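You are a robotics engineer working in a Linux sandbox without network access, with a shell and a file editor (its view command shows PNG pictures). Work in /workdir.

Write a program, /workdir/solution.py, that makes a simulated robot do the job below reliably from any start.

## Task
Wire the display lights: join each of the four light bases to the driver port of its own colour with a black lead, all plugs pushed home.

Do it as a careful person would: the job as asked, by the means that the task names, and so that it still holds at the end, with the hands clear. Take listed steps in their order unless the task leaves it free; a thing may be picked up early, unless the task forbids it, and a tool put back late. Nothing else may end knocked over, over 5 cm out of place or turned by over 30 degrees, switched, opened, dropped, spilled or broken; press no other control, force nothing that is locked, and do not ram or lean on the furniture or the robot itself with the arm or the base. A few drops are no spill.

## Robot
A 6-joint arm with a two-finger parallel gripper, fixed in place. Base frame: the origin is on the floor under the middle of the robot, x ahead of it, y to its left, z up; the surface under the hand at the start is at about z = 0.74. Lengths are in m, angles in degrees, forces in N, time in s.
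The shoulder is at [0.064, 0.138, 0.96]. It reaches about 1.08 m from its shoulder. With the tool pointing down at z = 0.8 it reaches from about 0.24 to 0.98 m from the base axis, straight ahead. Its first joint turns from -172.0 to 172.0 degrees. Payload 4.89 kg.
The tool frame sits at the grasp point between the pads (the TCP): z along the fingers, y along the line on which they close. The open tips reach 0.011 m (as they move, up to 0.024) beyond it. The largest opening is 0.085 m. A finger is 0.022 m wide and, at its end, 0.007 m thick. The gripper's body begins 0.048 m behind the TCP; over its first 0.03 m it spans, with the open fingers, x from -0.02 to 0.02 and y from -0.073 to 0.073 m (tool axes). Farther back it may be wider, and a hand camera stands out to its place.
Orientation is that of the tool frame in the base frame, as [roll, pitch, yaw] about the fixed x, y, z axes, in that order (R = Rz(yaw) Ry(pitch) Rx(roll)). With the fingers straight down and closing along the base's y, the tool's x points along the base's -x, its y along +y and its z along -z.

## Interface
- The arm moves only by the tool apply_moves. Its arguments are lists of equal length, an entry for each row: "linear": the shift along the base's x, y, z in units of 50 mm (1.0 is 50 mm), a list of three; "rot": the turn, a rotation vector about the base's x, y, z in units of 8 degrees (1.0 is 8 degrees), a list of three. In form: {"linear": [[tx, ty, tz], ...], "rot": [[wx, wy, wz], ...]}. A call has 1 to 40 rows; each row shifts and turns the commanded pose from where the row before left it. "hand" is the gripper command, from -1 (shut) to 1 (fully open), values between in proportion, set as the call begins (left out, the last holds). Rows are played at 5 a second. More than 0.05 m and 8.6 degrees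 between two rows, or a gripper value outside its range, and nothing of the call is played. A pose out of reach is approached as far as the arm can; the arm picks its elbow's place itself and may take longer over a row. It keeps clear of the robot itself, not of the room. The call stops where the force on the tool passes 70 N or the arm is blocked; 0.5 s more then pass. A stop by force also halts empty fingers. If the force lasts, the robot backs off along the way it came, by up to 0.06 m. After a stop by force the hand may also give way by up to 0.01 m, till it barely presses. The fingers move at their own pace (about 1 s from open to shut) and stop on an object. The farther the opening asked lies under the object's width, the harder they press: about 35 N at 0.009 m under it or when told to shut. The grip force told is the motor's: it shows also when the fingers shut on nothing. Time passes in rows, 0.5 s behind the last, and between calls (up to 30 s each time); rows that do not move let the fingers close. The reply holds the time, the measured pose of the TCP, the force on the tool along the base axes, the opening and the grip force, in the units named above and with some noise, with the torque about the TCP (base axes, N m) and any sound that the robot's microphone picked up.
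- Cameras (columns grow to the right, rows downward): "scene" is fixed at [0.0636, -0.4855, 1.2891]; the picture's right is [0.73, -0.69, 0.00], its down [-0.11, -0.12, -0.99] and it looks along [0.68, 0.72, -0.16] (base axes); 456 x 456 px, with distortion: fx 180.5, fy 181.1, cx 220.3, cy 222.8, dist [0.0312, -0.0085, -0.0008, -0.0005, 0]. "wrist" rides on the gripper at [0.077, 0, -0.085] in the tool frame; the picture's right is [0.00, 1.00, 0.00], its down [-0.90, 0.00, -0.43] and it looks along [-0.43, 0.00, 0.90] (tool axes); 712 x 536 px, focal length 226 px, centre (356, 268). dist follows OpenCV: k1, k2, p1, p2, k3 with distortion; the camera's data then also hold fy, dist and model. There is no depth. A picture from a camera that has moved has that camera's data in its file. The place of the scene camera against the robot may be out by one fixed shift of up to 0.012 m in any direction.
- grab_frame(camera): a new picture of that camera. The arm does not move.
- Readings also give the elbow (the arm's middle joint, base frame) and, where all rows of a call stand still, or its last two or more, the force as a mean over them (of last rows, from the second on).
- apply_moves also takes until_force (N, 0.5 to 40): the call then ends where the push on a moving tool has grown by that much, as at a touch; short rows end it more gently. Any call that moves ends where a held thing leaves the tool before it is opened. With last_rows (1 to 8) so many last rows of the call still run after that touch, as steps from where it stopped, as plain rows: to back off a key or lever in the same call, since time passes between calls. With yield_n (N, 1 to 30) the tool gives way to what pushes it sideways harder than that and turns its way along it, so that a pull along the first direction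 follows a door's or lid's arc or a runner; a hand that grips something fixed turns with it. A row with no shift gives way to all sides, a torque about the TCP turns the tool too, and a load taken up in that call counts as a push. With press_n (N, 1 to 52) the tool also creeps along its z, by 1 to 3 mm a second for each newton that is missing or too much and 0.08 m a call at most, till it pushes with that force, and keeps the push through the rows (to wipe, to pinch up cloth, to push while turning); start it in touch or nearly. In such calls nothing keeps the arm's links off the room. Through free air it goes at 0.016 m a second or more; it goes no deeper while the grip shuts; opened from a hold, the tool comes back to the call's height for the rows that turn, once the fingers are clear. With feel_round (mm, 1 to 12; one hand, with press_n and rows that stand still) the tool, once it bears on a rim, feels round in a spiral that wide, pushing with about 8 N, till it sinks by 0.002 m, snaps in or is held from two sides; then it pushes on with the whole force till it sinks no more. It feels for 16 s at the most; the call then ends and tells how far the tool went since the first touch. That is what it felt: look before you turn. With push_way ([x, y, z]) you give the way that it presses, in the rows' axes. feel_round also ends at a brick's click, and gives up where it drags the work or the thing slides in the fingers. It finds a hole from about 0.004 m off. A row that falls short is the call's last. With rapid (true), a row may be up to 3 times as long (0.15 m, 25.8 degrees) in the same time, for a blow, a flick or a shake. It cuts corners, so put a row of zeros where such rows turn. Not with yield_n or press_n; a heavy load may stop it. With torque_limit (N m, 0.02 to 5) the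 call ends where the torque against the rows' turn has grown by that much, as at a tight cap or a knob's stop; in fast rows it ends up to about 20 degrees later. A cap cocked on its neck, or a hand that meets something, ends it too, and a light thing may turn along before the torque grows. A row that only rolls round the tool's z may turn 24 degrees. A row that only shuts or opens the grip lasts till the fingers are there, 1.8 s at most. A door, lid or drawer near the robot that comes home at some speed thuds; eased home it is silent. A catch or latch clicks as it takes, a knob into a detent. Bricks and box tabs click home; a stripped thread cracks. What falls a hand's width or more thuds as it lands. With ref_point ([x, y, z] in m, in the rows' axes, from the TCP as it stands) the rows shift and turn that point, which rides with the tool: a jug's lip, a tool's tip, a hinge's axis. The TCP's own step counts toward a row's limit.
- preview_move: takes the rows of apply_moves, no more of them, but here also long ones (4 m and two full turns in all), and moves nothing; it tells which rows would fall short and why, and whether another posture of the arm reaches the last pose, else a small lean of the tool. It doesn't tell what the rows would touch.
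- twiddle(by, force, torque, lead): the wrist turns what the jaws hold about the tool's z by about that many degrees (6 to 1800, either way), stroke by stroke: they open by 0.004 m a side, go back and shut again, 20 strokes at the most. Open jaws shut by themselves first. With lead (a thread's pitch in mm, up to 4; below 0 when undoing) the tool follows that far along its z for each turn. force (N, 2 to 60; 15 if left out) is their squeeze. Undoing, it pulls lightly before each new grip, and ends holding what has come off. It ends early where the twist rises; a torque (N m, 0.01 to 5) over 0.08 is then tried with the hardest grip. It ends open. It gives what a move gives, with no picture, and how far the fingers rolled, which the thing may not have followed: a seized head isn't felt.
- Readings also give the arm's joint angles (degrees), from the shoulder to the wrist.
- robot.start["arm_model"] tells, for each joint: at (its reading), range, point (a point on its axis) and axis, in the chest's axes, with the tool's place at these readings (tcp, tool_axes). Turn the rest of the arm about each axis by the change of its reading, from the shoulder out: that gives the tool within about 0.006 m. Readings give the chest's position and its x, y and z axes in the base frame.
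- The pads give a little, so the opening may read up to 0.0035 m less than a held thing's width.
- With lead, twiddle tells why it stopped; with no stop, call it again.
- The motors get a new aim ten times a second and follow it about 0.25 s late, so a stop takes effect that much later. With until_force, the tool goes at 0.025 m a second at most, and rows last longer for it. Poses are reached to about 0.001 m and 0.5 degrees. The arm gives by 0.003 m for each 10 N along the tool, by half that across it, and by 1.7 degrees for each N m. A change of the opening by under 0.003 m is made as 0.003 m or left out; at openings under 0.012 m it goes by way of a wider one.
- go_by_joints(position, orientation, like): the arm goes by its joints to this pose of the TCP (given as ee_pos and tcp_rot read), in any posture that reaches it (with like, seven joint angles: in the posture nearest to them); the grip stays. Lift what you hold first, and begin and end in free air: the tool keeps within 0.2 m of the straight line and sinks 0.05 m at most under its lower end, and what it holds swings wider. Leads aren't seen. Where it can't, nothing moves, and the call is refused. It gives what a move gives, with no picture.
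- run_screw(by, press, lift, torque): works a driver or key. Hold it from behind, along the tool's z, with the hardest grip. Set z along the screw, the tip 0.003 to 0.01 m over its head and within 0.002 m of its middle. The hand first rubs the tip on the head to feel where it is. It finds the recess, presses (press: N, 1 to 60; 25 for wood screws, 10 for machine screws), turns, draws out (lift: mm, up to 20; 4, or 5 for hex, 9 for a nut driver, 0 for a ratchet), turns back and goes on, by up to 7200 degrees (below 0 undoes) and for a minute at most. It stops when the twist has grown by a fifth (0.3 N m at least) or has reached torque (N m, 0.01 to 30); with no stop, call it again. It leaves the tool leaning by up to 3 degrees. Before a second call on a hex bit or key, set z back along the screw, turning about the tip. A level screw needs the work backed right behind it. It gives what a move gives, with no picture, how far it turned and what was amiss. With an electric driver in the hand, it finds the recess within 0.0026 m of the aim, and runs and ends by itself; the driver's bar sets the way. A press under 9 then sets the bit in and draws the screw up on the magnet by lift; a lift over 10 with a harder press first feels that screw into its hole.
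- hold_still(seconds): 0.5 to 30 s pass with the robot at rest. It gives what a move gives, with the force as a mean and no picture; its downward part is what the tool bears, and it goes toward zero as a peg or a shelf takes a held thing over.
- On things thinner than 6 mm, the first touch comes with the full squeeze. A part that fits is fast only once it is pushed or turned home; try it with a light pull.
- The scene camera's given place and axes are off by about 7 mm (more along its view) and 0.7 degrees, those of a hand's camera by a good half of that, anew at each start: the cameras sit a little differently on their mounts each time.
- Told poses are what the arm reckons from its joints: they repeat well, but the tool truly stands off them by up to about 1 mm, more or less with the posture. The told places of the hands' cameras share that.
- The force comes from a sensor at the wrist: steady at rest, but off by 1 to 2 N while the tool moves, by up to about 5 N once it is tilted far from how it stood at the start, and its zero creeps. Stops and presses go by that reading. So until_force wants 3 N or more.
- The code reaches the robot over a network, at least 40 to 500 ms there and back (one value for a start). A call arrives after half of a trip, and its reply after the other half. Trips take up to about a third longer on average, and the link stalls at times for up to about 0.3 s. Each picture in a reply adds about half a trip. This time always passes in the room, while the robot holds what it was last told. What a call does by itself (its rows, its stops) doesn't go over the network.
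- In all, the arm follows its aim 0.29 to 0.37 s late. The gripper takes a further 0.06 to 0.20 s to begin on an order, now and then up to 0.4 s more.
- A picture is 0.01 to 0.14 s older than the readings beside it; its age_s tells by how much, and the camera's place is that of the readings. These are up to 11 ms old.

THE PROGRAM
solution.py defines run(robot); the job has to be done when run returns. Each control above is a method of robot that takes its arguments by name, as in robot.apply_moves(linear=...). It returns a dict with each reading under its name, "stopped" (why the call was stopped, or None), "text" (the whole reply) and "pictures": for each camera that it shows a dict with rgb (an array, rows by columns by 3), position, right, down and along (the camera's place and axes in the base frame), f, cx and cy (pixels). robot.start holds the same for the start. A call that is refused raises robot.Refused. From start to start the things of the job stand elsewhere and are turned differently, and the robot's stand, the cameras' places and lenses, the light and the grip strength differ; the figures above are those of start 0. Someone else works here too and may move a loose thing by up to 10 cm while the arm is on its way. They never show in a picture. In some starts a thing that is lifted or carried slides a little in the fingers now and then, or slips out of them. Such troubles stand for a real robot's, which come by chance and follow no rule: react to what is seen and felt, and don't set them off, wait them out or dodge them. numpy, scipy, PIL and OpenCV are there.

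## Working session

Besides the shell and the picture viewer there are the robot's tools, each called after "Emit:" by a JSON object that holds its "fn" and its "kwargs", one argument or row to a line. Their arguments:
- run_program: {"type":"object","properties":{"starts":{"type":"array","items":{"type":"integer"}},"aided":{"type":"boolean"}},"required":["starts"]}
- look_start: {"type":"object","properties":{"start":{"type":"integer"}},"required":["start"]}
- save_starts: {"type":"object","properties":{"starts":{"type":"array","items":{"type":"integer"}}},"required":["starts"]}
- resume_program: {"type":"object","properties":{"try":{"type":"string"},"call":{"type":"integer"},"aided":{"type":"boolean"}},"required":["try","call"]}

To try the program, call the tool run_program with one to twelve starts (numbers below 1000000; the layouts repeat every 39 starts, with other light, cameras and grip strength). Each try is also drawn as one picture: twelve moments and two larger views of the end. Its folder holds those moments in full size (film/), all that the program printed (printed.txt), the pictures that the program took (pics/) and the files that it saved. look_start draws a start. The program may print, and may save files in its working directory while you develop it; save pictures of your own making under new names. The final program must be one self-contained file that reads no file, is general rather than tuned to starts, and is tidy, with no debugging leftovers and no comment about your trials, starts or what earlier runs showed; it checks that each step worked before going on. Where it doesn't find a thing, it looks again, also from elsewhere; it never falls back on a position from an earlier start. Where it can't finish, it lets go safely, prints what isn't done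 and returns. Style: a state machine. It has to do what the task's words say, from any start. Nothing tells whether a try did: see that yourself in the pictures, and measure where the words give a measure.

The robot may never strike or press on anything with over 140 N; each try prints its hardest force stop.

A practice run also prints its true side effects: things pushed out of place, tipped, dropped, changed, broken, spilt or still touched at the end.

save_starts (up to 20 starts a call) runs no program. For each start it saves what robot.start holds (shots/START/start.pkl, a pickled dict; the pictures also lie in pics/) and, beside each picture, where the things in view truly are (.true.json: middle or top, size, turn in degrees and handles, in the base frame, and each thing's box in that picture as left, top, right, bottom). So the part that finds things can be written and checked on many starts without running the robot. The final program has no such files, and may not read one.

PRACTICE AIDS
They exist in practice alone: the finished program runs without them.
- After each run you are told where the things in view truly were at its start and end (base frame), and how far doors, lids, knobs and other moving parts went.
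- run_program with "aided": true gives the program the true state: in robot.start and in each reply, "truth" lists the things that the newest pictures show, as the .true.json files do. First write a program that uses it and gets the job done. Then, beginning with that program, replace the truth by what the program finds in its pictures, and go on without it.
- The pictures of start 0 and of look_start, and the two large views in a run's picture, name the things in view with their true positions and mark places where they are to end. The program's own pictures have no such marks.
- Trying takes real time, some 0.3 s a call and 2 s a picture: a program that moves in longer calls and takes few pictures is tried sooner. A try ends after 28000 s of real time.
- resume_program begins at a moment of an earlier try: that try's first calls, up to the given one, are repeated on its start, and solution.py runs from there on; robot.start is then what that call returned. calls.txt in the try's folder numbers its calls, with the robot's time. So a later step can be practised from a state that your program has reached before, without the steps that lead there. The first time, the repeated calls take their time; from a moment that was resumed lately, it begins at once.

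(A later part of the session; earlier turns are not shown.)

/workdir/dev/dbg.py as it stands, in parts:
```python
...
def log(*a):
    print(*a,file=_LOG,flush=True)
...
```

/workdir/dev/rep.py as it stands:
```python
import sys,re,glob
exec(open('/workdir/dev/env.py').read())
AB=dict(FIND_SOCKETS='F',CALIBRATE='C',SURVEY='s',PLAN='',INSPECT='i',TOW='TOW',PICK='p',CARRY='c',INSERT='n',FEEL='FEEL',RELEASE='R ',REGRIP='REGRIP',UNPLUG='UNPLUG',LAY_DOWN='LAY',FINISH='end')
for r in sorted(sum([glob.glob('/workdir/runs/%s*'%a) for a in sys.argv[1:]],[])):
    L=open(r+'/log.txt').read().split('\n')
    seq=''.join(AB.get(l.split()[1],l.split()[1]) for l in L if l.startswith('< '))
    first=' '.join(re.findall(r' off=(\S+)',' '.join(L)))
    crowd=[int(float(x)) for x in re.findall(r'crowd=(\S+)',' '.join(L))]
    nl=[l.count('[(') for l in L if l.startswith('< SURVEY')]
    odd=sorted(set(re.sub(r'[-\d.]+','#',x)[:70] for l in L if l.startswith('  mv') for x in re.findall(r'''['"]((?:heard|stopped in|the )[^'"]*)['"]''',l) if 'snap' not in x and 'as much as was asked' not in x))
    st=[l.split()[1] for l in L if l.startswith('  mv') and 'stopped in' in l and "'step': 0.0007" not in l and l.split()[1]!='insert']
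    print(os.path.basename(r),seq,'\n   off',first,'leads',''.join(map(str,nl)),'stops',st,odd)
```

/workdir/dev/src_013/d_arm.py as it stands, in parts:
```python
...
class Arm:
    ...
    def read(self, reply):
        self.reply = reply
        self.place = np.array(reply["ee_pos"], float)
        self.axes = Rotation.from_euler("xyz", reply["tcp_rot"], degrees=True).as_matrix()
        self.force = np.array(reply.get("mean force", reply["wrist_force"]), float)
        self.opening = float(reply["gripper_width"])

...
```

Emit:
{"fn": "run_program", "kwargs": {
  "starts": [2,4,5,6,8,10,12,13],
  "aided": true
}}

```text
start 2: the program ran to its end; ended at 806 s after 433 calls; force stops 0; side effects: none; picture: runs/014_start2/film.png
truly, at the start (base frame, m): black lead middle [0.626, 0.642, 0.742]; lead plug middle [0.752, 0.642, 0.746], turned -120.0 degrees; lead plug middle [0.69, 0.534, 0.746], turned -120.0 degrees; black lead middle [0.595, 0.276, 0.743]; lead plug middle [0.702, 0.341, 0.746], turned -86.0 degrees; lead plug middle [0.706, 0.219, 0.746], turned -87.0 degrees; black lead middle [0.659, 0.31, 0.742]; lead plug middle [0.755, 0.39, 0.746], turned -81.0 degrees; lead plug middle [0.777, 0.268, 0.746], turned -80.0 degrees; black lead middle [0.654, -0.028, 0.742]; lead plug middle [0.726, 0.075, 0.746], turned -65.0 degrees; lead plug middle [0.779, -0.037, 0.746], turned -65.0 degrees
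truly, at the end (base frame, m): black lead middle [0.71, 0.478, 0.759]; lead plug middle [0.805, 0.59, 0.779], turned -91.0 degrees; lead plug middle [0.805, 0.363, 0.78], turned -90.0 degrees; black lead middle [0.704, 0.228, 0.758]; lead plug middle [0.805, 0.321, 0.779], turned -90.0 degrees; lead plug middle [0.804, 0.13, 0.78], turned -90.0 degrees; black lead middle [0.704, 0.373, 0.757]; lead plug middle [0.804, 0.47, 0.78], turned -89.0 degrees; lead plug middle [0.805, 0.279, 0.78], turned -90.0 degrees; black lead middle [0.709, 0.123, 0.759]; lead plug middle [0.804, 0.237, 0.78], turned -90.0 degrees; lead plug middle [0.805, 0.01, 0.78], turned -90.0 degrees
All four leads are plugged in.

start 4: the program ran to its end; ended at 851 s after 432 calls; force stops 0; side effects: none; picture: runs/014_start4/film.png
truly, at the start (base frame, m): black lead middle [0.675, 0.46, 0.742]; lead plug middle [0.8, 0.455, 0.746], turned -122.0 degrees; lead plug middle [0.734, 0.35, 0.746], turned -122.0 degrees; black lead middle [0.738, 0.147, 0.742]; lead plug middle [0.843, 0.216, 0.746], turned -86.0 degrees; lead plug middle [0.851, 0.092, 0.746], turned -86.0 degrees; black lead middle [0.663, 0.112, 0.744]; lead plug middle [0.763, 0.187, 0.746], turned -80.0 degrees; lead plug middle [0.778, 0.065, 0.746], turned -82.0 degrees; black lead middle [0.694, -0.078, 0.742]; lead plug middle [0.77, 0.021, 0.746], turned -67.0 degrees; lead plug middle [0.818, -0.093, 0.746], turned -67.0 degrees
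truly, at the end (base frame, m): black lead middle [0.81, 0.328, 0.759]; lead plug middle [0.906, 0.44, 0.78], turned -90.0 degrees; lead plug middle [0.906, 0.213, 0.78], turned -91.0 degrees; black lead middle [0.804, 0.223, 0.758]; lead plug middle [0.905, 0.32, 0.78], turned -90.0 degrees; lead plug middle [0.904, 0.129, 0.78], turned -91.0 degrees; black lead middle [0.803, 0.077, 0.759]; lead plug middle [0.905, 0.171, 0.78], turned -90.0 degrees; lead plug middle [0.904, -0.02, 0.78], turned -91.0 degrees; black lead middle [0.809, -0.026, 0.759]; lead plug middle [0.904, 0.087, 0.78], turned -90.0 degrees; lead plug middle [0.905, -0.14, 0.78], turned -91.0 degrees
All four leads are plugged in.

start 5: the program ran to its end; ended at 943 s after 427 calls; force stops 0; side effects: none; picture: runs/014_start5/film.png
truly, at the start (base frame, m): black lead middle [0.605, 0.504, 0.742]; lead plug middle [0.689, 0.597, 0.746], turned -72.0 degrees; lead plug middle [0.728, 0.479, 0.746], turned -72.0 degrees; black lead middle [0.59, 0.356, 0.742]; lead plug middle [0.707, 0.404, 0.746], turned -97.0 degrees; lead plug middle [0.69, 0.28, 0.746], turned -97.0 degrees; black lead middle [0.543, 0.236, 0.743]; lead plug middle [0.62, 0.335, 0.746], turned -70.0 degrees; lead plug middle [0.667, 0.218, 0.746], turned -67.0 degrees; black lead middle [0.588, 0.052, 0.742]; lead plug middle [0.676, 0.142, 0.746], turned -74.0 degrees; lead plug middle [0.71, 0.023, 0.746], turned -74.0 degrees
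truly, at the end (base frame, m): black lead middle [0.66, 0.427, 0.759]; lead plug middle [0.755, 0.54, 0.78], turned -90.0 degrees; lead plug middle [0.756, 0.313, 0.779], turned -90.0 degrees; black lead middle [0.654, 0.325, 0.759]; lead plug middle [0.754, 0.42, 0.78], turned -90.0 degrees; lead plug middle [0.755, 0.229, 0.78], turned -90.0 degrees; black lead middle [0.653, 0.175, 0.758]; lead plug middle [0.754, 0.271, 0.78], turned -90.0 degrees; lead plug middle [0.755, 0.08, 0.78], turned -90.0 degrees; black lead middle [0.66, 0.074, 0.758]; lead plug middle [0.754, 0.187, 0.779], turned -90.0 degrees; lead plug middle [0.756, -0.04, 0.779], turned -90.0 degrees
All four leads are plugged in.

start 6: the program ran to its end; ended at 800 s after 406 calls; force stops 0; side effects: none; picture: runs/014_start6/film.png
truly, at the start (base frame, m): black lead middle [0.585, 0.272, 0.742]; lead plug middle [0.663, 0.371, 0.746], turned -67.0 degrees; lead plug middle [0.71, 0.256, 0.746], turned -67.0 degrees; black lead middle [0.651, 0.133, 0.742]; lead plug middle [0.746, 0.216, 0.746], turned -78.0 degrees; lead plug middle [0.769, 0.094, 0.746], turned -79.0 degrees; black lead middle [0.631, 0.08, 0.743]; lead plug middle [0.736, 0.152, 0.746], turned -83.0 degrees; lead plug middle [0.744, 0.028, 0.746], turned -85.0 degrees; black lead middle [0.569, -0.043, 0.743]; lead plug middle [0.659, 0.044, 0.746], turned -78.0 degrees; lead plug middle [0.69, -0.077, 0.746], turned -76.0 degrees
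truly, at the end (base frame, m): black lead middle [0.71, 0.327, 0.758]; lead plug middle [0.805, 0.44, 0.78], turned -90.0 degrees; lead plug middle [0.806, 0.213, 0.779], turned -90.0 degrees; black lead middle [0.703, 0.225, 0.759]; lead plug middle [0.805, 0.32, 0.78], turned -90.0 degrees; lead plug middle [0.805, 0.129, 0.78], turned -90.0 degrees; black lead middle [0.704, 0.078, 0.759]; lead plug middle [0.805, 0.171, 0.779], turned -90.0 degrees; lead plug middle [0.805, -0.02, 0.78], turned -90.0 degrees; black lead middle [0.71, -0.027, 0.759]; lead plug middle [0.805, 0.087, 0.78], turned -90.0 degrees; lead plug middle [0.806, -0.14, 0.78], turned -91.0 degrees
All four leads are plugged in.

start 8: the program ran to its end; ended at 810 s after 412 calls; force stops 0; side effects: none; picture: runs/014_start8/film.png
truly, at the start (base frame, m): black lead middle [0.569, 0.49, 0.742]; lead plug middle [0.679, 0.55, 0.746], turned -91.0 degrees; lead plug middle [0.677, 0.426, 0.746], turned -91.0 degrees; black lead middle [0.531, 0.236, 0.742]; lead plug middle [0.654, 0.224, 0.746], turned -124.0 degrees; lead plug middle [0.584, 0.121, 0.746], turned -124.0 degrees; black lead middle [0.58, 0.263, 0.743]; lead plug middle [0.704, 0.28, 0.746], turned -111.0 degrees; lead plug middle [0.659, 0.165, 0.746], turned -111.0 degrees; black lead middle [0.615, -0.041, 0.742]; lead plug middle [0.72, 0.028, 0.746], turned -86.0 degrees; lead plug middle [0.728, -0.096, 0.746], turned -86.0 degrees
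truly, at the end (base frame, m): black lead middle [0.659, 0.377, 0.758]; lead plug middle [0.754, 0.49, 0.779], turned -90.0 degrees; lead plug middle [0.755, 0.263, 0.779], turned -90.0 degrees; black lead middle [0.653, 0.129, 0.758]; lead plug middle [0.754, 0.221, 0.779], turned -90.0 degrees; lead plug middle [0.754, 0.03, 0.78], turned -91.0 degrees; black lead middle [0.655, 0.274, 0.758]; lead plug middle [0.756, 0.37, 0.78], turned -90.0 degrees; lead plug middle [0.755, 0.179, 0.78], turned -90.0 degrees; black lead middle [0.659, 0.023, 0.757]; lead plug middle [0.755, 0.137, 0.779], turned -91.0 degrees; lead plug middle [0.755, -0.09, 0.78], turned -90.0 degrees
All four leads are plugged in.

start 10: the program ran to its end; ended at 838 s after 425 calls; force stops 0; side effects: none; picture: runs/014_start10/film.png
truly, at the start (base frame, m): black lead middle [0.625, 0.458, 0.742]; lead plug middle [0.721, 0.54, 0.746], turned -79.0 degrees; lead plug middle [0.744, 0.418, 0.746], turned -79.0 degrees; black lead middle [0.603, 0.175, 0.743]; lead plug middle [0.694, 0.251, 0.746], turned -74.0 degrees; lead plug middle [0.728, 0.132, 0.746], turned -74.0 degrees; black lead middle [0.646, 0.119, 0.742]; lead plug middle [0.745, 0.197, 0.746], turned -81.0 degrees; lead plug middle [0.763, 0.075, 0.746], turned -81.0 degrees; black lead middle [0.587, 0.006, 0.743]; lead plug middle [0.653, 0.112, 0.746], turned -61.0 degrees; lead plug middle [0.713, 0.005, 0.746], turned -61.0 degrees
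truly, at the end (base frame, m): black lead middle [0.709, 0.377, 0.76]; lead plug middle [0.805, 0.49, 0.78], turned -90.0 degrees; lead plug middle [0.804, 0.263, 0.78], turned -90.0 degrees; black lead middle [0.704, 0.284, 0.759]; lead plug middle [0.805, 0.37, 0.779], turned -90.0 degrees; lead plug middle [0.805, 0.179, 0.78], turned -90.0 degrees; black lead middle [0.704, 0.126, 0.758]; lead plug middle [0.805, 0.221, 0.78], turned -90.0 degrees; lead plug middle [0.805, 0.03, 0.779], turned -90.0 degrees; black lead middle [0.709, 0.024, 0.759]; lead plug middle [0.804, 0.137, 0.78], turned -90.0 degrees; lead plug middle [0.805, -0.09, 0.78], turned -90.0 degrees
All four leads are plugged in.

start 12: the program ran to its end; ended at 884 s after 404 calls; force stops 0; side effects: none; picture: runs/014_start12/film.png
truly, at the start (base frame, m): black lead middle [0.651, 0.315, 0.743]; lead plug middle [0.745, 0.392, 0.746], turned -83.0 degrees; lead plug middle [0.772, 0.275, 0.746], turned -80.0 degrees; black lead middle [0.705, 0.305, 0.742]; lead plug middle [0.823, 0.347, 0.746], turned -99.0 degrees; black lead middle [0.699, 0.141, 0.743]; black lead middle [0.601, 0.12, 0.742]; lead plug middle [0.68, 0.023, 0.746], turned -111.0 degrees
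truly, at the end (base frame, m): black lead middle [0.759, 0.375, 0.759]; lead plug middle [0.855, 0.49, 0.78], turned -90.0 degrees; lead plug middle [0.855, 0.263, 0.78], turned -90.0 degrees; black lead middle [0.754, 0.276, 0.757]; lead plug middle [0.855, 0.37, 0.779], turned -90.0 degrees; lead plug middle [0.855, 0.179, 0.78], turned -91.0 degrees; black lead middle [0.759, 0.024, 0.758]; lead plug middle [0.855, 0.137, 0.779], turned -90.0 degrees; lead plug middle [0.854, -0.09, 0.78], turned -91.0 degrees; black lead middle [0.754, 0.125, 0.759]; lead plug middle [0.855, 0.221, 0.78], turned -90.0 degrees; lead plug middle [0.855, 0.03, 0.78], turned -90.0 degrees
All four leads are plugged in.

start 13: the program ran to its end; ended at 1880 s after 931 calls; force stops 0; side effects: none; picture: runs/014_start13/film.png
truly, at the start (base frame, m): black lead middle [0.587, 0.488, 0.743]; lead plug middle [0.704, 0.535, 0.746], turned -98.0 degrees; lead plug middle [0.687, 0.412, 0.746], turned -98.0 degrees; black lead middle [0.604, 0.421, 0.742]; lead plug middle [0.726, 0.451, 0.746], turned -106.0 degrees; lead plug middle [0.692, 0.332, 0.746], turned -106.0 degrees; black lead middle [0.643, 0.257, 0.744]; lead plug middle [0.724, 0.37, 0.746], turned -78.0 degrees; lead plug middle [0.749, 0.248, 0.746], turned -78.0 degrees; black lead middle [0.517, 0.158, 0.743]; lead plug middle [0.62, 0.229, 0.746], turned -85.0 degrees; lead plug middle [0.631, 0.106, 0.746], turned -85.0 degrees
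truly, at the end (base frame, m): black lead middle [0.71, 0.476, 0.759]; lead plug middle [0.805, 0.59, 0.78], turned -90.0 degrees; lead plug middle [0.806, 0.363, 0.779], turned -91.0 degrees; black lead middle [0.704, 0.377, 0.758]; lead plug middle [0.805, 0.47, 0.779], turned -90.0 degrees; lead plug middle [0.804, 0.279, 0.779], turned -90.0 degrees; black lead middle [0.708, 0.204, 0.759]; lead plug middle [0.804, 0.321, 0.779], turned -90.0 degrees; lead plug middle [0.804, 0.13, 0.78], turned -91.0 degrees; black lead middle [0.666, 0.161, 0.751]; lead plug middle [0.805, 0.236, 0.78], turned -89.0 degrees; lead plug middle [0.709, 0.018, 0.746], turned -118.0 degrees
Not done: only 7 of the 8 plugs are home.
```

```bash
cd /workdir; python3 dev/rep.py 014; grep "^<" runs/014_start13/log.txt | cut -c1-520 | grep -v "PLAN\|CARRY\|RELEASE" | head -70
```

```text
014_start10 FCsipcnR sipcnR sipcnR sipcnR sipcnR sipcnR siTOWsipcnR sipcnR send 
   off 0.5 1.0 0.7 0.7 0.4 0.6 0.8 1.0 leads 4444444444 stops [] []
014_start12 FCsipcnR sipcnR sipcnR sipcnR sipcnR sipcnR sipcnR sipcnR send 
   off 0.3 0.3 0.1 0.4 -0.5 -0.1 0.1 -0.2 leads 444444444 stops [] []
014_start13 FCsipcnR sipcnR sipcnR sipcnR sipcnR sipcnR siTOWsipcnR sipcnUNPLUGLAYsipcnUNPLUGLAYsipcnUNPLUGLAYsipcnUNPLUGLAYsipcnUNPLUGsiTOWsipcnUNPLUGLAYsipcnUNPLUGLAYsipcnUNPLUGLAYsipcnUNPLUGLAYend 
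   off 1.3 1.5 1.6 1.6 1.6 1.9 1.7 1.5 1.5 1.3 1.6 1.4 1.4 1.5 1.0 1.2 leads 444444444444444444 stops ['lay_down', 'lay_down', 'lay_down', 'unplug', 'lay_down', 'lay_down'] ['stopped in row #: the held thing left the tool; the commanded pose is ']
014_start2 FCsipcnR sipcnR sipcnR sipcnR sipcnR sipcnR siTOWsipcnR sipcnR send 
   off 0.8 0.6 1.0 1.2 1.3 1.1 1.2 1.1 leads 4444444444 stops [] []
014_start4 FCsipcnR sipcnR sipcnR sipcnFEELnR sipcnR sipcnR siTOWsipcnR sipcnR send 
   off 0.0 0.1 0.1 0.2 -0.0 -0.0 -0.0 -0.3 -0.2 leads 4444444444 stops [] []
014_start5 FCsipcnR sipcnR sipcnR sipcnR sipcnR siTOWsipcnR sipcnR sipcnR send 
   off 0.2 0.1 0.2 0.0 0.5 0.3 0.7 -0.0 leads 4444444444 stops [] []
014_start6 FCsipcnR sipcnR sipcnR sipcnR sipcnR sipcnR sipcnR sipcnR send 
   off 0.3 0.1 0.3 -0.1 0.0 0.3 -0.1 -0.0 leads 444444444 stops [] []
014_start8 FCsipcnR sipcnR sipcnR sipcnR sipcnR sipcnR sipcnR sipcnR send 
   off -0.3 -0.3 -0.6 -0.2 -0.3 -0.4 0.1 -0.3 leads 444444444 stops [] []
< FIND_SOCKETS CALIBRATE v0-0 cpu0.2 
< CALIBRATE SURVEY v1-6 cpu0.7 [(0, 2), (1, 4), (3, 6), (5, 7)][-0.      0.001  -0.0014 -0.0013 -0.0028 -0.004 ]
< INSPECT PICK v14-17 cpu0.4 (0.7250 0.3679 0.7464 y11 p0 s0.00 kNone) -> 4
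< INSPECT PICK v25-28 cpu0.4 (0.7508 0.2459 0.7464 y14 p0 s0.00 kNone) -> 1
< INSPECT PICK v36-39 cpu0.4 (0.6879 0.4102 0.7464 y-7 p0 s0.00 kNone) -> 5
< INSPECT PICK v47-50 cpu0.4 (0.7085 0.5328 0.7464 y19 p0 s0.00 kNone) -> 7
< INSPECT PICK v58-61 cpu0.4 (0.7269 0.4487 0.7464 y-16 p0 s0.00 kNone) -> 6
< INSPECT PICK v69-72 cpu0.4 (0.6927 0.3290 0.7464 y-15 p0 s0.00 kNone) -> 3
< INSPECT TOW v80-79 cpu0.0 (0.6592 0.1818 0.7470 y-8 p-3 s0.35 kNone) -> 2
< TOW SURVEY v80-79 cpu0.5 (0.6592 0.1818 0.7470 y-8 p-3 s0.35 kNone) -> 2
< INSPECT PICK v87-90 cpu0.4 (0.5934 0.1979 0.7464 y-8 p0 s0.00 kNone) -> 2
< INSPECT PICK v98-101 cpu0.4 (0.6386 0.0959 0.7464 y-41 p0 s0.00 kNone) -> 0
< INSERT UNPLUG v102-101 cpu0.1 gap=-5.3 off=1.5
< UNPLUG LAY_DOWN v102-101 cpu0.0 
< LAY_DOWN SURVEY v102-101 cpu0.0 
< INSPECT PICK v109-112 cpu0.4 (0.6256 0.0976 0.7464 y-45 p0 s0.00 kNone) -> 0
< INSERT UNPLUG v113-112 cpu0.1 gap=-5.3 off=1.5
< UNPLUG LAY_DOWN v113-112 cpu0.0 
< LAY_DOWN SURVEY v113-112 cpu0.0 
< INSPECT PICK v120-123 cpu0.4 (0.6156 0.1012 0.7464 y-49 p0 s0.00 kNone) -> 0
< INSERT UNPLUG v124-123 cpu0.1 gap=-5.6 off=1.3
< UNPLUG LAY_DOWN v124-123 cpu0.0 
< LAY_DOWN SURVEY v124-123 cpu0.0 
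< INSPECT PICK v131-134 cpu0.4 (0.6073 0.1058 0.7464 y-51 p0 s0.00 kNone) -> 0
< INSERT UNPLUG v135-134 cpu0.1 gap=-5.0 off=1.6
< UNPLUG LAY_DOWN v135-134 cpu0.0 
< LAY_DOWN SURVEY v135-134 cpu0.0 
< INSPECT PICK v142-145 cpu0.4 (0.5945 0.1134 0.7464 y-52 p0 s0.00 kNone) -> 0
< INSERT UNPLUG v146-145 cpu0.1 gap=-4.8 off=1.4
< UNPLUG SURVEY v146-145 cpu0.0 
< INSPECT TOW v153-152 cpu0.0 (0.8012 0.0042 0.7671 y-29 p2 s0.28 kNone) -> 0
< TOW SURVEY v153-152 cpu0.4 (0.8012 0.0042 0.7671 y-29 p2 s0.28 kNone) -> 0
< INSPECT PICK v160-163 cpu0.4 (0.7631 0.0089 0.7464 y-17 p0 s0.00 kNone) -> 0
< INSERT UNPLUG v164-163 cpu0.1 gap=-4.7 off=1.4
< UNPLUG LAY_DOWN v164-163 cpu0.0 
< LAY_DOWN SURVEY v164-163 cpu0.0 
< INSPECT PICK v171-174 cpu0.4 (0.7505 0.0099 0.7464 y-19 p0 s0.00 kNone) -> 0
< INSERT UNPLUG v175-174 cpu0.1 gap=-5.0 off=1.5
< UNPLUG LAY_DOWN v175-174 cpu0.0 
< LAY_DOWN SURVEY v175-174 cpu0.0 
< INSPECT PICK v182-185 cpu0.4 (0.7369 0.0120 0.7464 y-21 p0 s0.00 kNone) -> 0
< INSERT UNPLUG v186-185 cpu0.1 gap=-5.5 off=1.0
< UNPLUG LAY_DOWN v186-185 cpu0.0 
< LAY_DOWN SURVEY v186-185 cpu0.0 
< INSPECT PICK v193-196 cpu0.4 (0.7240 0.0138 0.7464 y-24 p0 s0.00 kNone) -> 0
< INSERT UNPLUG v197-196 cpu0.1 gap=-5.3 off=1.2
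< UNPLUG LAY_DOWN v197-196 cpu0.0 
< LAY_DOWN SURVEY v197-196 cpu0.0 
< FINISH END v197-197 cpu0.0 
```

View /workdir/runs/014_start13/film.png

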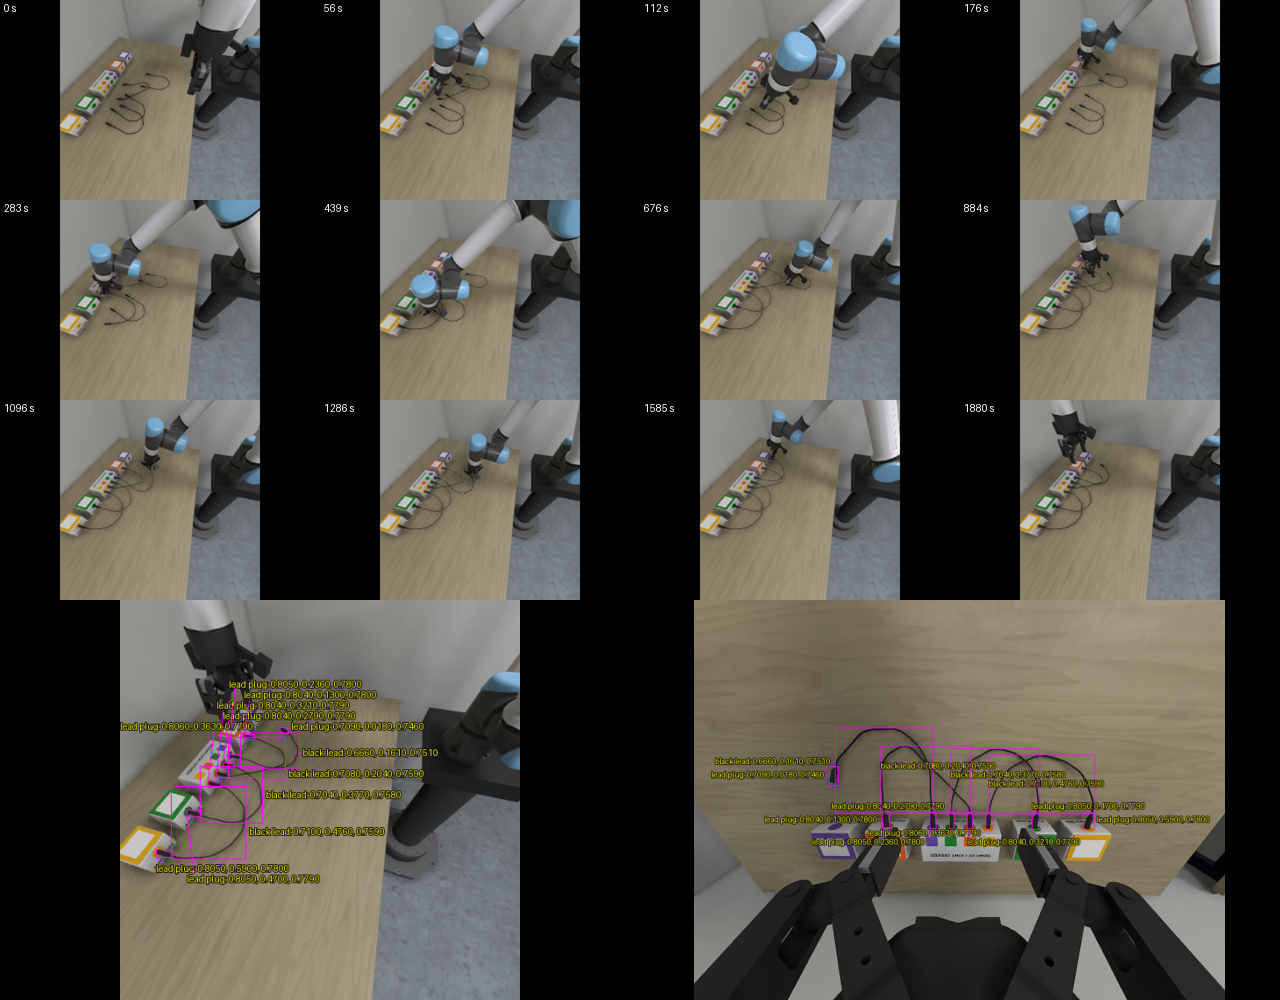

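```bash
cd /workdir && python3 - <<'E'
import re
L=open('runs/014_start13/log.txt').read().split('\n')
n=0
for l in L:
    if l.startswith('> INSERT'): n+=1; print('---',n) if n<=9 or n==12 else 0
    if (n<=9 or n==12) and (l.startswith('  mv insert') or l.startswith('  mv unplug') or l.startswith('  mv release')):
        l=re.sub(r"\{.*\}","",l); l=re.sub(r' t \S+','',l)
        if n in(1,2,4,7,8,12): print(l[4:200])
E
grep SOCK runs/014_start13/log.txt
```

```text
--- 1
 insert goal [0.7857 0.3188 0.8017]  pos [0.7854 0.3197 0.8024] [-179.6, 20.2, -179.5] F [-0.05 -1.12  1.27] T [0.1, 0.13, 0.02] w 0.0116 32.9 []
 insert goal [0.7872 0.3188 0.8017]  pos [0.7871 0.3191 0.802 ] [-179.6, 20.1, -179.5] F [-1.63 -0.41  1.14] T [0.12, 0.18, 0.05] w 0.0116 32.8 []
 insert goal [0.7887 0.3188 0.8017]  pos [0.7876 0.3193 0.8021] [-179.5, 20.0, -179.5] F [-3.29 -1.32  1.29] T [0.07, 0.21, 0.0] w 0.0116 32.7 []
 insert goal [0.7902 0.3188 0.8017]  pos [0.7886 0.3198 0.8022] [-179.6, 19.9, -179.4] F [-5.56 -0.33  1.56] T [0.1, 0.21, 0.05] w 0.0116 33.0 []
 insert goal [0.7917 0.3188 0.8017]  pos [0.7899 0.3204 0.8019] [-179.6, 19.8, -179.4] F [-6.91 -0.31  1.12] T [0.11, 0.22, 0.06] w 0.0116 33.2 []
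 insert goal [0.7932 0.3188 0.8017]  pos [0.7908 0.3202 0.8019] [-179.7, 19.7, -179.4] F [-9.66  0.47  1.8 ] T [0.09, 0.24, 0.07] w 0.0116 33.0 []
 insert goal [0.7947 0.3187 0.8017]  pos [0.7911 0.3202 0.8019] [-179.7, 19.7, -179.4] F [-10.89   0.44   1.91] T [0.1, 0.26, 0.07] w 0.0116 32.6 []
 insert goal [0.7962 0.3187 0.8017]  pos [0.7917 0.3202 0.8019] [-179.6, 19.5, -179.4] F [-13.82  -0.58   2.26] T [0.11, 0.33, 0.05] w 0.0116 32.8 []
 insert goal [0.7977 0.3187 0.8017]  pos [0.7943 0.3201 0.8019] [-179.6, 19.7, -179.4] F [-9.99 -0.74  1.92] T [0.13, 0.3, 0.06] w 0.0116 32.1 ['heard: snap']
 release goal [0.7933 0.3201 0.8019]  pos [0.7941 0.3202 0.8016] [-179.5, 20.3, -179.6] F [ 1.9  -1.54 -0.11] T [0.1, 0.02, 0.02] w 0.0116 32.4 []
--- 2
 insert goal [0.786  0.1285 0.8018]  pos [0.7863 0.1281 0.8027] [179.6, 20.2, 179.6] F [-0.2  -0.46  1.05] T [0.07, 0.02, 0.01] w 0.0116 33.2 []
 insert goal [0.7875 0.1285 0.8018]  pos [0.7873 0.1287 0.8025] [179.6, 20.1, 179.6] F [-2.01 -1.16  1.18] T [0.06, 0.1, -0.01] w 0.0116 32.6 []
 insert goal [0.789  0.1285 0.8018]  pos [0.7878 0.1284 0.8026] [179.5, 20.1, 179.7] F [-3.25  0.13  1.18] T [0.1, 0.13, 0.03] w 0.0116 33.3 []
 insert goal [0.7905 0.1285 0.8018]  pos [0.7886 0.1286 0.8024] [179.5, 19.9, 179.7] F [-6.78  0.1   1.53] T [0.11, 0.13, 0.03] w 0.0116 33.2 []
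 insert goal [0.792  0.1285 0.8018]  pos [0.7896 0.1292 0.8022] [179.5, 19.9, 179.7] F [-7.09  0.84  1.2 ] T [0.08, 0.16, 0.04] w 0.0116 32.6 []
 insert goal [0.7935 0.1285 0.8018]  pos [0.79   0.1291 0.8019] [179.5, 19.8, 179.7] F [-9.89  1.28  1.96] T [0.1, 0.15, 0.07] w 0.0116 32.8 []
 insert goal [0.795  0.1285 0.8018]  pos [0.7908 0.1292 0.802 ] [179.5, 19.7, 179.7] F [-13.08   0.56   2.2 ] T [0.09, 0.21, 0.04] w 0.0116 32.4 []
 insert goal [0.7965 0.1285 0.8018]  pos [0.7917 0.1293 0.802 ] [179.6, 19.5, 179.7] F [-16.12  -0.14   2.46] T [0.06, 0.31, 0.01] w 0.0116 32.6 []
 insert goal [0.798  0.1285 0.8018]  pos [0.7921 0.1292 0.8018] [179.5, 19.3, 179.8] F [-17.63   1.55   2.33] T [0.11, 0.33, 0.07] w 0.0116 32.9 []
 insert goal [0.7995 0.1285 0.8018]  pos [0.794  0.1291 0.8015] [179.5, 19.3, 179.7] F [-17.39   0.77   1.41] T [0.1, 0.38, 0.05] w 0.0116 32.7 []
 insert goal [0.801  0.1285 0.8018]  pos [0.7954 0.1291 0.8012] [179.5, 19.3, 179.7] F [-16.28   0.94   0.97] T [0.12, 0.39, 0.06] w 0.0116 32.9 ['heard: snap']
 release goal [0.7944 0.1291 0.8012]  pos [0.795  0.1293 0.8009] [179.7, 20.3, 179.4] F [ 1.39  0.9  -0.51] T [0.17, 0.05, 0.09] w 0.0116 32.9 []
--- 3
--- 4
 insert goal [0.7857 0.5892 0.8018]  pos [0.7854 0.5883 0.8019] [179.8, 20.3, 179.8] F [ 0.12 -0.62  0.78] T [0.06, 0.08, 0.01] w 0.0116 32.4 []
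 insert goal [0.7872 0.5892 0.8018]  pos [0.7864 0.589  0.8019] [179.8, 20.2, 179.8] F [-2.   -0.91  0.78] T [0.03, 0.17, -0.01] w 0.0116 32.8 []
 insert goal [0.7887 0.5892 0.8018]  pos [0.7876 0.5891 0.8022] [179.8, 20.1, 179.9] F [-4.48 -0.86  0.68] T [0.07, 0.14, 0.02] w 0.0116 32.3 []
 insert goal [0.7902 0.5892 0.8018]  pos [0.788  0.5891 0.8022] [179.8, 20.0, 179.9] F [-5.89 -0.92  0.88] T [0.04, 0.2, 0.01] w 0.0116 32.5 []
 insert goal [0.7917 0.5892 0.8018]  pos [0.7887 0.5894 0.8021] [179.8, 19.9, 179.9] F [-7.51 -1.19  1.27] T [0.01, 0.23, -0.01] w 0.0116 32.8 []
 insert goal [0.7932 0.5892 0.8018]  pos [0.7892 0.5894 0.8018] [179.9, 19.9, 179.9] F [-9.04 -1.35  1.99] T [0.04, 0.19, -0.02] w 0.0116 32.5 []
 insert goal [0.7947 0.5892 0.8018]  pos [0.7896 0.5893 0.8017] [179.9, 19.7, 179.9] F [-11.53  -1.53   2.03] T [0.04, 0.28, -0.01] w 0.0116 32.8 []
 insert goal [0.7962 0.5892 0.8018]  pos [0.7902 0.5893 0.8013] [179.9, 19.6, 179.9] F [-14.34  -2.77   1.39] T [0.02, 0.36, -0.05] w 0.0116 32.7 []
 insert goal [0.7977 0.5892 0.8018]  pos [0.7913 0.5896 0.8006] [180.0, 19.4, 179.9] F [-16.6   -3.49   0.85] T [-0.03, 0.41, -0.09] w 0.0116 33.0 []
 insert goal [0.7992 0.5892 0.8018]  pos [0.7916 0.5894 0.8003] [180.0, 19.3, 179.9] F [-17.91  -2.65   0.62] T [-0.02, 0.43, -0.07] w 0.0116 32.8 []
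 insert goal [0.8007 0.5892 0.8018]  pos [0.7924 0.5893 0.8   ] [-180.0, 19.1, -180.0] F [-19.69  -3.17  -0.42] T [-0.05, 0.5, -0.09] w 0.0116 33.1 []
 insert goal [0.8022 0.5892 0.8018]  pos [0.7942 0.5892 0.7996] [-179.9, 19.1, 179.9] F [-19.8   -4.01  -0.8 ] T [0.0, 0.41, -0.09] w 0.0116 32.5 []
 insert goal [0.8037 0.5892 0.8018]  pos [0.7958 0.5893 0.7993] [-179.9, 19.2, -180.0] F [-19.52  -4.04  -0.63] T [0.0, 0.42, -0.07] w 0.0116 32.8 []
 insert goal [0.8052 0.5891 0.8018]  pos [0.7966 0.5892 0.7993] [-180.0, 19.1, -180.0] F [-19.88  -3.57  -1.11] T [-0.03, 0.49, -0.09] w 0.0116 33.3 []
 insert goal [0.8067 0.5891 0.8018]  pos [0.7995 0.5893 0.7992] [-180.0, 19.2, 179.9] F [-16.66  -3.47  -1.98] T [-0.02, 0.42, -0.06] w 0.0116 32.9 []
 insert goal [0.8082 0.5891 0.8018]  pos [0.8003 0.5894 0.799 ] [-179.9, 19.2, 179.9] F [-17.2   -4.52  -2.15] T [-0.01, 0.43, -0.07] w 0.0116 32.7 []
 insert goal [0.8097 0.5891 0.8018]  pos [0.8019 0.5893 0.7989] [-179.9, 19.2, 179.9] F [-16.58  -4.71  -1.82] T [-0.04, 0.46, -0.08] w 0.0116 32.3 ['heard: snap']
 release goal [0.8009 0.5893 0.7989]  pos [0.8016 0.589  0.7983] [179.5, 20.6, 179.9] F [ 7.4   3.62 -0.95] T [0.1, 0.04, 0.1] w 0.0116 33.1 []
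--- 5
--- 6
--- 7
 insert goal [0.7866 0.2364 0.8016]  pos [0.7865 0.2366 0.8014] [180.0, 20.0, 179.8] F [ 0.5  -0.8   0.94] T [0.06, 0.11, 0.02] w 0.0112 33.0 []
 insert goal [0.7881 0.2364 0.8016]  pos [0.7877 0.2367 0.8016] [180.0, 20.0, 179.8] F [ 0.22 -0.84  0.91] T [0.11, 0.17, 0.03] w 0.0112 33.4 []
 insert goal [0.7896 0.2364 0.8016]  pos [0.7889 0.2366 0.8016] [-180.0, 19.9, 179.9] F [-1.91  0.02  0.83] T [0.07, 0.21, 0.04] w 0.0112 32.9 []
 insert goal [0.7911 0.2364 0.8016]  pos [0.7895 0.2365 0.8012] [179.9, 20.0, 179.8] F [-4.02 -0.9   1.09] T [0.06, 0.21, 0.0] w 0.0112 32.6 []
 insert goal [0.7926 0.2364 0.8016]  pos [0.7909 0.2364 0.8018] [179.9, 19.9, 179.8] F [-6.45 -2.04  1.74] T [0.06, 0.26, -0.03] w 0.0112 32.4 []
 insert goal [0.7941 0.2364 0.8016]  pos [0.7914 0.2365 0.8018] [180.0, 19.8, 179.7] F [-8.22 -3.26  2.08] T [0.06, 0.32, -0.05] w 0.0112 33.0 []
 insert goal [0.7956 0.2364 0.8016]  pos [0.7921 0.2362 0.802 ] [-180.0, 19.7, 179.8] F [-11.61  -2.25   2.5 ] T [0.0, 0.36, -0.05] w 0.0112 33.1 []
 insert goal [0.7971 0.2364 0.8016]  pos [0.7923 0.2362 0.802 ] [-180.0, 19.6, 179.8] F [-13.1   -2.24   2.76] T [0.02, 0.36, -0.04] w 0.0112 32.9 []
 insert goal [0.7986 0.2364 0.8016]  pos [0.7931 0.2365 0.8013] [180.0, 19.4, 179.8] F [-15.45  -2.83   2.68] T [0.0, 0.43, -0.07] w 0.0112 32.4 []
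 insert goal [0.8001 0.2364 0.8016]  pos [0.7953 0.2365 0.801 ] [180.0, 19.5, 179.8] F [-12.23  -2.62   1.96] T [0.0, 0.38, -0.03] w 0.0112 32.5 []
 insert goal [0.8016 0.2364 0.8016]  pos [0.7962 0.2363 0.8013] [180.0, 19.5, 179.8] F [-12.83  -2.42   1.64] T [-0.01, 0.37, -0.05] w 0.0112 33.2 ['heard: snap']
 release goal [0.7952 0.2363 0.8013]  pos [0.7958 0.2362 0.8009] [179.8, 20.5, 179.8] F [ 4.92 -0.69 -0.44] T [0.1, 0.08, 0.03] w 0.0112 32.9 []
--- 8
 insert goal [0.7858 0.0098 0.8015]  pos [0.7853 0.0097 0.801 ] [179.8, 20.4, 179.5] F [ 0.45 -0.95  0.92] T [0.13, 0.12, 0.05] w 0.0112 33.3 []
 insert goal [0.7873 0.0098 0.8015]  pos [0.7865 0.01   0.8008] [179.8, 20.4, 179.5] F [ 0.42 -0.99  0.91] T [0.1, 0.13, 0.05] w 0.0112 33.0 []
 insert goal [0.7888 0.0098 0.8015]  pos [0.7881 0.0096 0.801 ] [179.8, 20.3, 179.5] F [-1.4  -1.2   0.97] T [0.05, 0.21, 0.02] w 0.0112 32.5 []
 insert goal [0.7903 0.0098 0.8015]  pos [0.7887 0.0098 0.8009] [179.7, 20.2, 179.6] F [-3.18 -0.23  0.94] T [0.08, 0.27, 0.06] w 0.0112 33.3 []
 insert goal [0.7918 0.0098 0.8015]  pos [0.7894 0.0096 0.8009] [179.8, 20.1, 179.5] F [-6.25 -0.28  1.34] T [0.07, 0.28, 0.03] w 0.0112 32.5 []
 insert goal [0.7933 0.0098 0.8015]  pos [0.7895 0.0097 0.801 ] [179.8, 19.9, 179.5] F [-10.41  -0.75   2.33] T [0.04, 0.35, 0.02] w 0.0112 33.2 []
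 insert goal [0.7948 0.0098 0.8015]  pos [0.7909 0.0097 0.8014] [179.8, 19.9, 179.5] F [-9.02 -1.16  2.17] T [0.03, 0.32, 0.01] w 0.0112 32.8 []
 insert goal [0.7963 0.0098 0.8015]  pos [0.7914 0.0098 0.8015] [179.9, 19.8, 179.5] F [-11.5   -1.76   2.7 ] T [0.03, 0.36, -0.01] w 0.0112 32.5 []
 insert goal [0.7978 0.0098 0.8015]  pos [0.792  0.0096 0.8013] [179.8, 19.6, 179.5] F [-14.79  -0.83   3.25] T [0.09, 0.4, 0.04] w 0.0112 33.1 []
 insert goal [0.7993 0.0098 0.8015]  pos [0.7928 0.0096 0.8008] [179.8, 19.4, 179.5] F [-17.7   -1.17   2.69] T [0.05, 0.47, 0.01] w 0.0112 32.6 []
 insert goal [0.8008 0.0098 0.8015]  pos [0.7935 0.0097 0.8004] [179.8, 19.3, 179.5] F [-18.88  -1.46   1.77] T [0.07, 0.54, 0.03] w 0.0112 32.7 []
 insert goal [0.8023 0.0098 0.8015]  pos [0.7944 0.0096 0.8001] [179.9, 19.2, 179.5] F [-20.06  -2.28   1.47] T [0.09, 0.56, 0.0] w 0.0112 32.3 []
 insert goal [0.8038 0.0098 0.8015]  pos [0.796  0.0096 0.7998] [179.9, 19.2, 179.5] F [-20.29  -2.36   2.06] T [0.11, 0.64, 0.02] w 0.0112 33.5 []
 insert goal [0.8053 0.0098 0.8015]  pos [0.7974 0.0096 0.7999] [179.9, 19.2, 179.5] F [-20.49  -2.3    2.13] T [0.09, 0.58, 0.01] w 0.0112 32.6 []
 insert goal [0.8068 0.0098 0.8015]  pos [0.7983 0.0093 0.8   ] [179.9, 19.1, 179.5] F [-20.58  -2.33   2.93] T [0.1, 0.59, 0.02] w 0.0112 32.9 []
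 insert goal [0.8083 0.0098 0.8015]  pos [0.7997 0.0094 0.8001] [179.9, 19.1, 179.5] F [-20.66  -2.85   3.17] T [0.02, 0.57, -0.01] w 0.0112 33.2 []
 insert goal [0.8098 0.0098 0.8015]  pos [0.8013 0.0095 0.8001] [179.9, 19.1, 179.5] F [-21.    -2.49   2.99] T [0.08, 0.57, 0.02] w 0.0112 33.0 []
 insert goal [0.8113 0.0098 0.8015]  pos [0.8014 0.0095 0.8001] [179.9, 19.0, 179.5] F [-25.57  -3.1    3.41] T [0.07, 0.65, 0.03] w 0.0112 33.3 []
 insert goal [0.8128 0.0097 0.8015]  pos [0.8015 0.0095 0.8002] [179.9, 18.7, 179.6] F [-30.12  -1.64   3.93] T [0.07, 0.72, 0.09] w 0.0112 33.2 []
 insert goal [0.8143 0.0097 0.8015]  pos [0.8016 0.0095 0.8002] [179.8, 18.6, 179.6] F [-33.36  -2.38   4.24] T [0.04, 0.78, 0.1] w 0.0112 33.0 []
 unplug goal [0.8006 0.0095 0.8002]  pos [0.8007 0.0095 0.8   ] [179.8, 20.8, 179.5] F [ 6.75 -1.27 -0.41] T [0.09, 0.1, 0.02] w 0.0112 32.8 []
 unplug goal [0.7726 0.0096 0.8002]  pos [0.7694 0.0096 0.7999] [179.8, 20.4, 179.5] F [ 0.92 -0.68  1.12] T [0.1, 0.22, 0.04] w 0.0112 32.7 []
--- 9
--- 12
 insert goal [0.7862 0.0098 0.8016]  pos [0.7864 0.0101 0.8016] [180.0, 20.1, 179.7] F [ 0.55 -1.12  0.85] T [0.11, 0.13, 0.03] w 0.0116 33.5 []
 insert goal [0.7877 0.0098 0.8016]  pos [0.7875 0.0104 0.8014] [180.0, 20.1, 179.7] F [ 0.49 -1.11  0.87] T [0.11, 0.16, 0.03] w 0.0116 33.2 []
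 insert goal [0.7892 0.0098 0.8016]  pos [0.7888 0.01   0.8018] [-180.0, 19.9, 179.7] F [-2.23 -0.58  0.83] T [0.12, 0.14, 0.04] w 0.0116 32.7 []
 insert goal [0.7907 0.0098 0.8016]  pos [0.7893 0.0102 0.8015] [-179.9, 19.8, 179.7] F [-4.03 -1.75  1.18] T [0.13, 0.19, 0.02] w 0.0116 32.6 []
 insert goal [0.7922 0.0098 0.8016]  pos [0.7896 0.01   0.8016] [180.0, 19.5, 179.7] F [-8.33 -1.11  2.29] T [0.08, 0.31, 0.03] w 0.0116 32.8 []
 insert goal [0.7937 0.0098 0.8016]  pos [0.7896 0.01   0.8016] [-179.9, 19.4, 179.7] F [-12.09  -1.63   2.85] T [0.14, 0.38, 0.04] w 0.0116 33.3 []
 insert goal [0.7952 0.0098 0.8016]  pos [0.7917 0.0099 0.8013] [-179.9, 19.5, 179.7] F [-9.98 -2.36  2.13] T [0.14, 0.32, 0.03] w 0.0116 32.2 []
 insert goal [0.7967 0.0098 0.8016]  pos [0.7922 0.0098 0.8011] [-179.9, 19.3, 179.7] F [-11.4   -1.76   1.22] T [0.15, 0.44, 0.03] w 0.0116 32.2 []
 insert goal [0.7982 0.0098 0.8016]  pos [0.7928 0.0097 0.8009] [-179.9, 19.1, 179.6] F [-14.64  -2.28   1.4 ] T [0.1, 0.5, 0.0] w 0.0116 32.6 []
 insert goal [0.7997 0.0098 0.8016]  pos [0.7935 0.0097 0.8008] [-179.8, 18.9, 179.6] F [-17.58  -3.03   1.56] T [0.11, 0.55, -0.01] w 0.0116 32.9 []
 insert goal [0.8012 0.0098 0.8016]  pos [0.7942 0.0097 0.8001] [-179.9, 18.8, 179.6] F [-18.75  -2.02   1.14] T [0.08, 0.53, 0.0] w 0.0116 33.2 []
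 insert goal [0.8027 0.0098 0.8016]  pos [0.7951 0.01   0.8002] [-179.9, 18.7, 179.7] F [-19.4   -1.74   0.92] T [0.09, 0.55, 0.01] w 0.0116 32.8 []
 insert goal [0.8042 0.0098 0.8016]  pos [0.7965 0.0097 0.8003] [-179.9, 18.7, 179.6] F [-19.67  -2.45   1.74] T [0.1, 0.57, 0.0] w 0.0112 32.9 []
 insert goal [0.8057 0.0098 0.8016]  pos [0.7977 0.0097 0.7996] [-179.9, 18.7, 179.6] F [-20.94  -2.44   2.64] T [0.07, 0.59, -0.02] w 0.0112 32.6 []
 insert goal [0.8072 0.0098 0.8016]  pos [0.7995 0.0094 0.8003] [-179.9, 18.6, 179.6] F [-21.23  -2.35   1.98] T [0.07, 0.6, -0.04] w 0.0112 32.8 []
 insert goal [0.8087 0.0098 0.8016]  pos [0.8002 0.0097 0.8008] [-179.9, 18.6, 179.7] F [-22.35  -2.36   1.68] T [0.09, 0.67, 0.01] w 0.0112 32.8 []
 insert goal [0.8102 0.0098 0.8016]  pos [0.8015 0.0095 0.801 ] [-179.9, 18.5, 179.8] F [-23.99  -2.36   3.37] T [0.1, 0.71, 0.06] w 0.0112 33.6 []
 insert goal [0.8117 0.0097 0.8016]  pos [0.8015 0.0095 0.8011] [-179.9, 18.4, 179.8] F [-28.51  -3.27   3.84] T [0.11, 0.71, 0.07] w 0.0112 32.5 []
 insert goal [0.8132 0.0097 0.8016]  pos [0.8016 0.0095 0.8011] [-179.9, 18.3, 179.8] F [-31.4   -4.18   4.39] T [0.1, 0.75, 0.09] w 0.0112 32.3 []
 insert goal [0.8147 0.0097 0.8016]  pos [0.8017 0.0095 0.8011] [-179.9, 18.1, 179.8] F [-34.87  -2.73   5.19] T [0.09, 0.8, 0.1] w 0.0112 32.8 []
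 unplug goal [0.8007 0.0095 0.8011]  pos [0.8007 0.0097 0.8011] [-179.8, 20.2, 179.8] F [ 4.23 -2.04  0.7 ] T [0.13, 0.03, 0.03] w 0.0112 32.8 []
 unplug goal [0.7727 0.0096 0.8011]  pos [0.7916 0.0102 0.8015] [-179.8, 19.9, 179.8] F [ 0.8 -0.9  1.2] T [0.11, 0.2, 0.02] w 0.0 26.5 ['stopped in row 5: the held thing left the tool; the comman
> FIND_SOCKETS
< FIND_SOCKETS CALIBRATE v0-0 cpu0.2 
SOCK [[0.819521295667497, 0.008034165122085072, 0.7804472273560785], [0.8198633920780529, 0.12768712830930248, 0.7804472273560785], [0.8200604493583666, 0.23457524381300981, 0.7804472273560785], [0.8201456961176247, 0.2765671400859442, 0.7804472273560785], [0.8202605773521713, 0.31869464460180097, 0.7804472273560785], [0.8203300890578179, 0.3606795160940819, 0.7804472273560785], [0.8205751397821477, 0.4675596573215927, 0.7804472273560785], [0.8207454705783018, 0.5876409454582415, 0.7804472273560785]]
```

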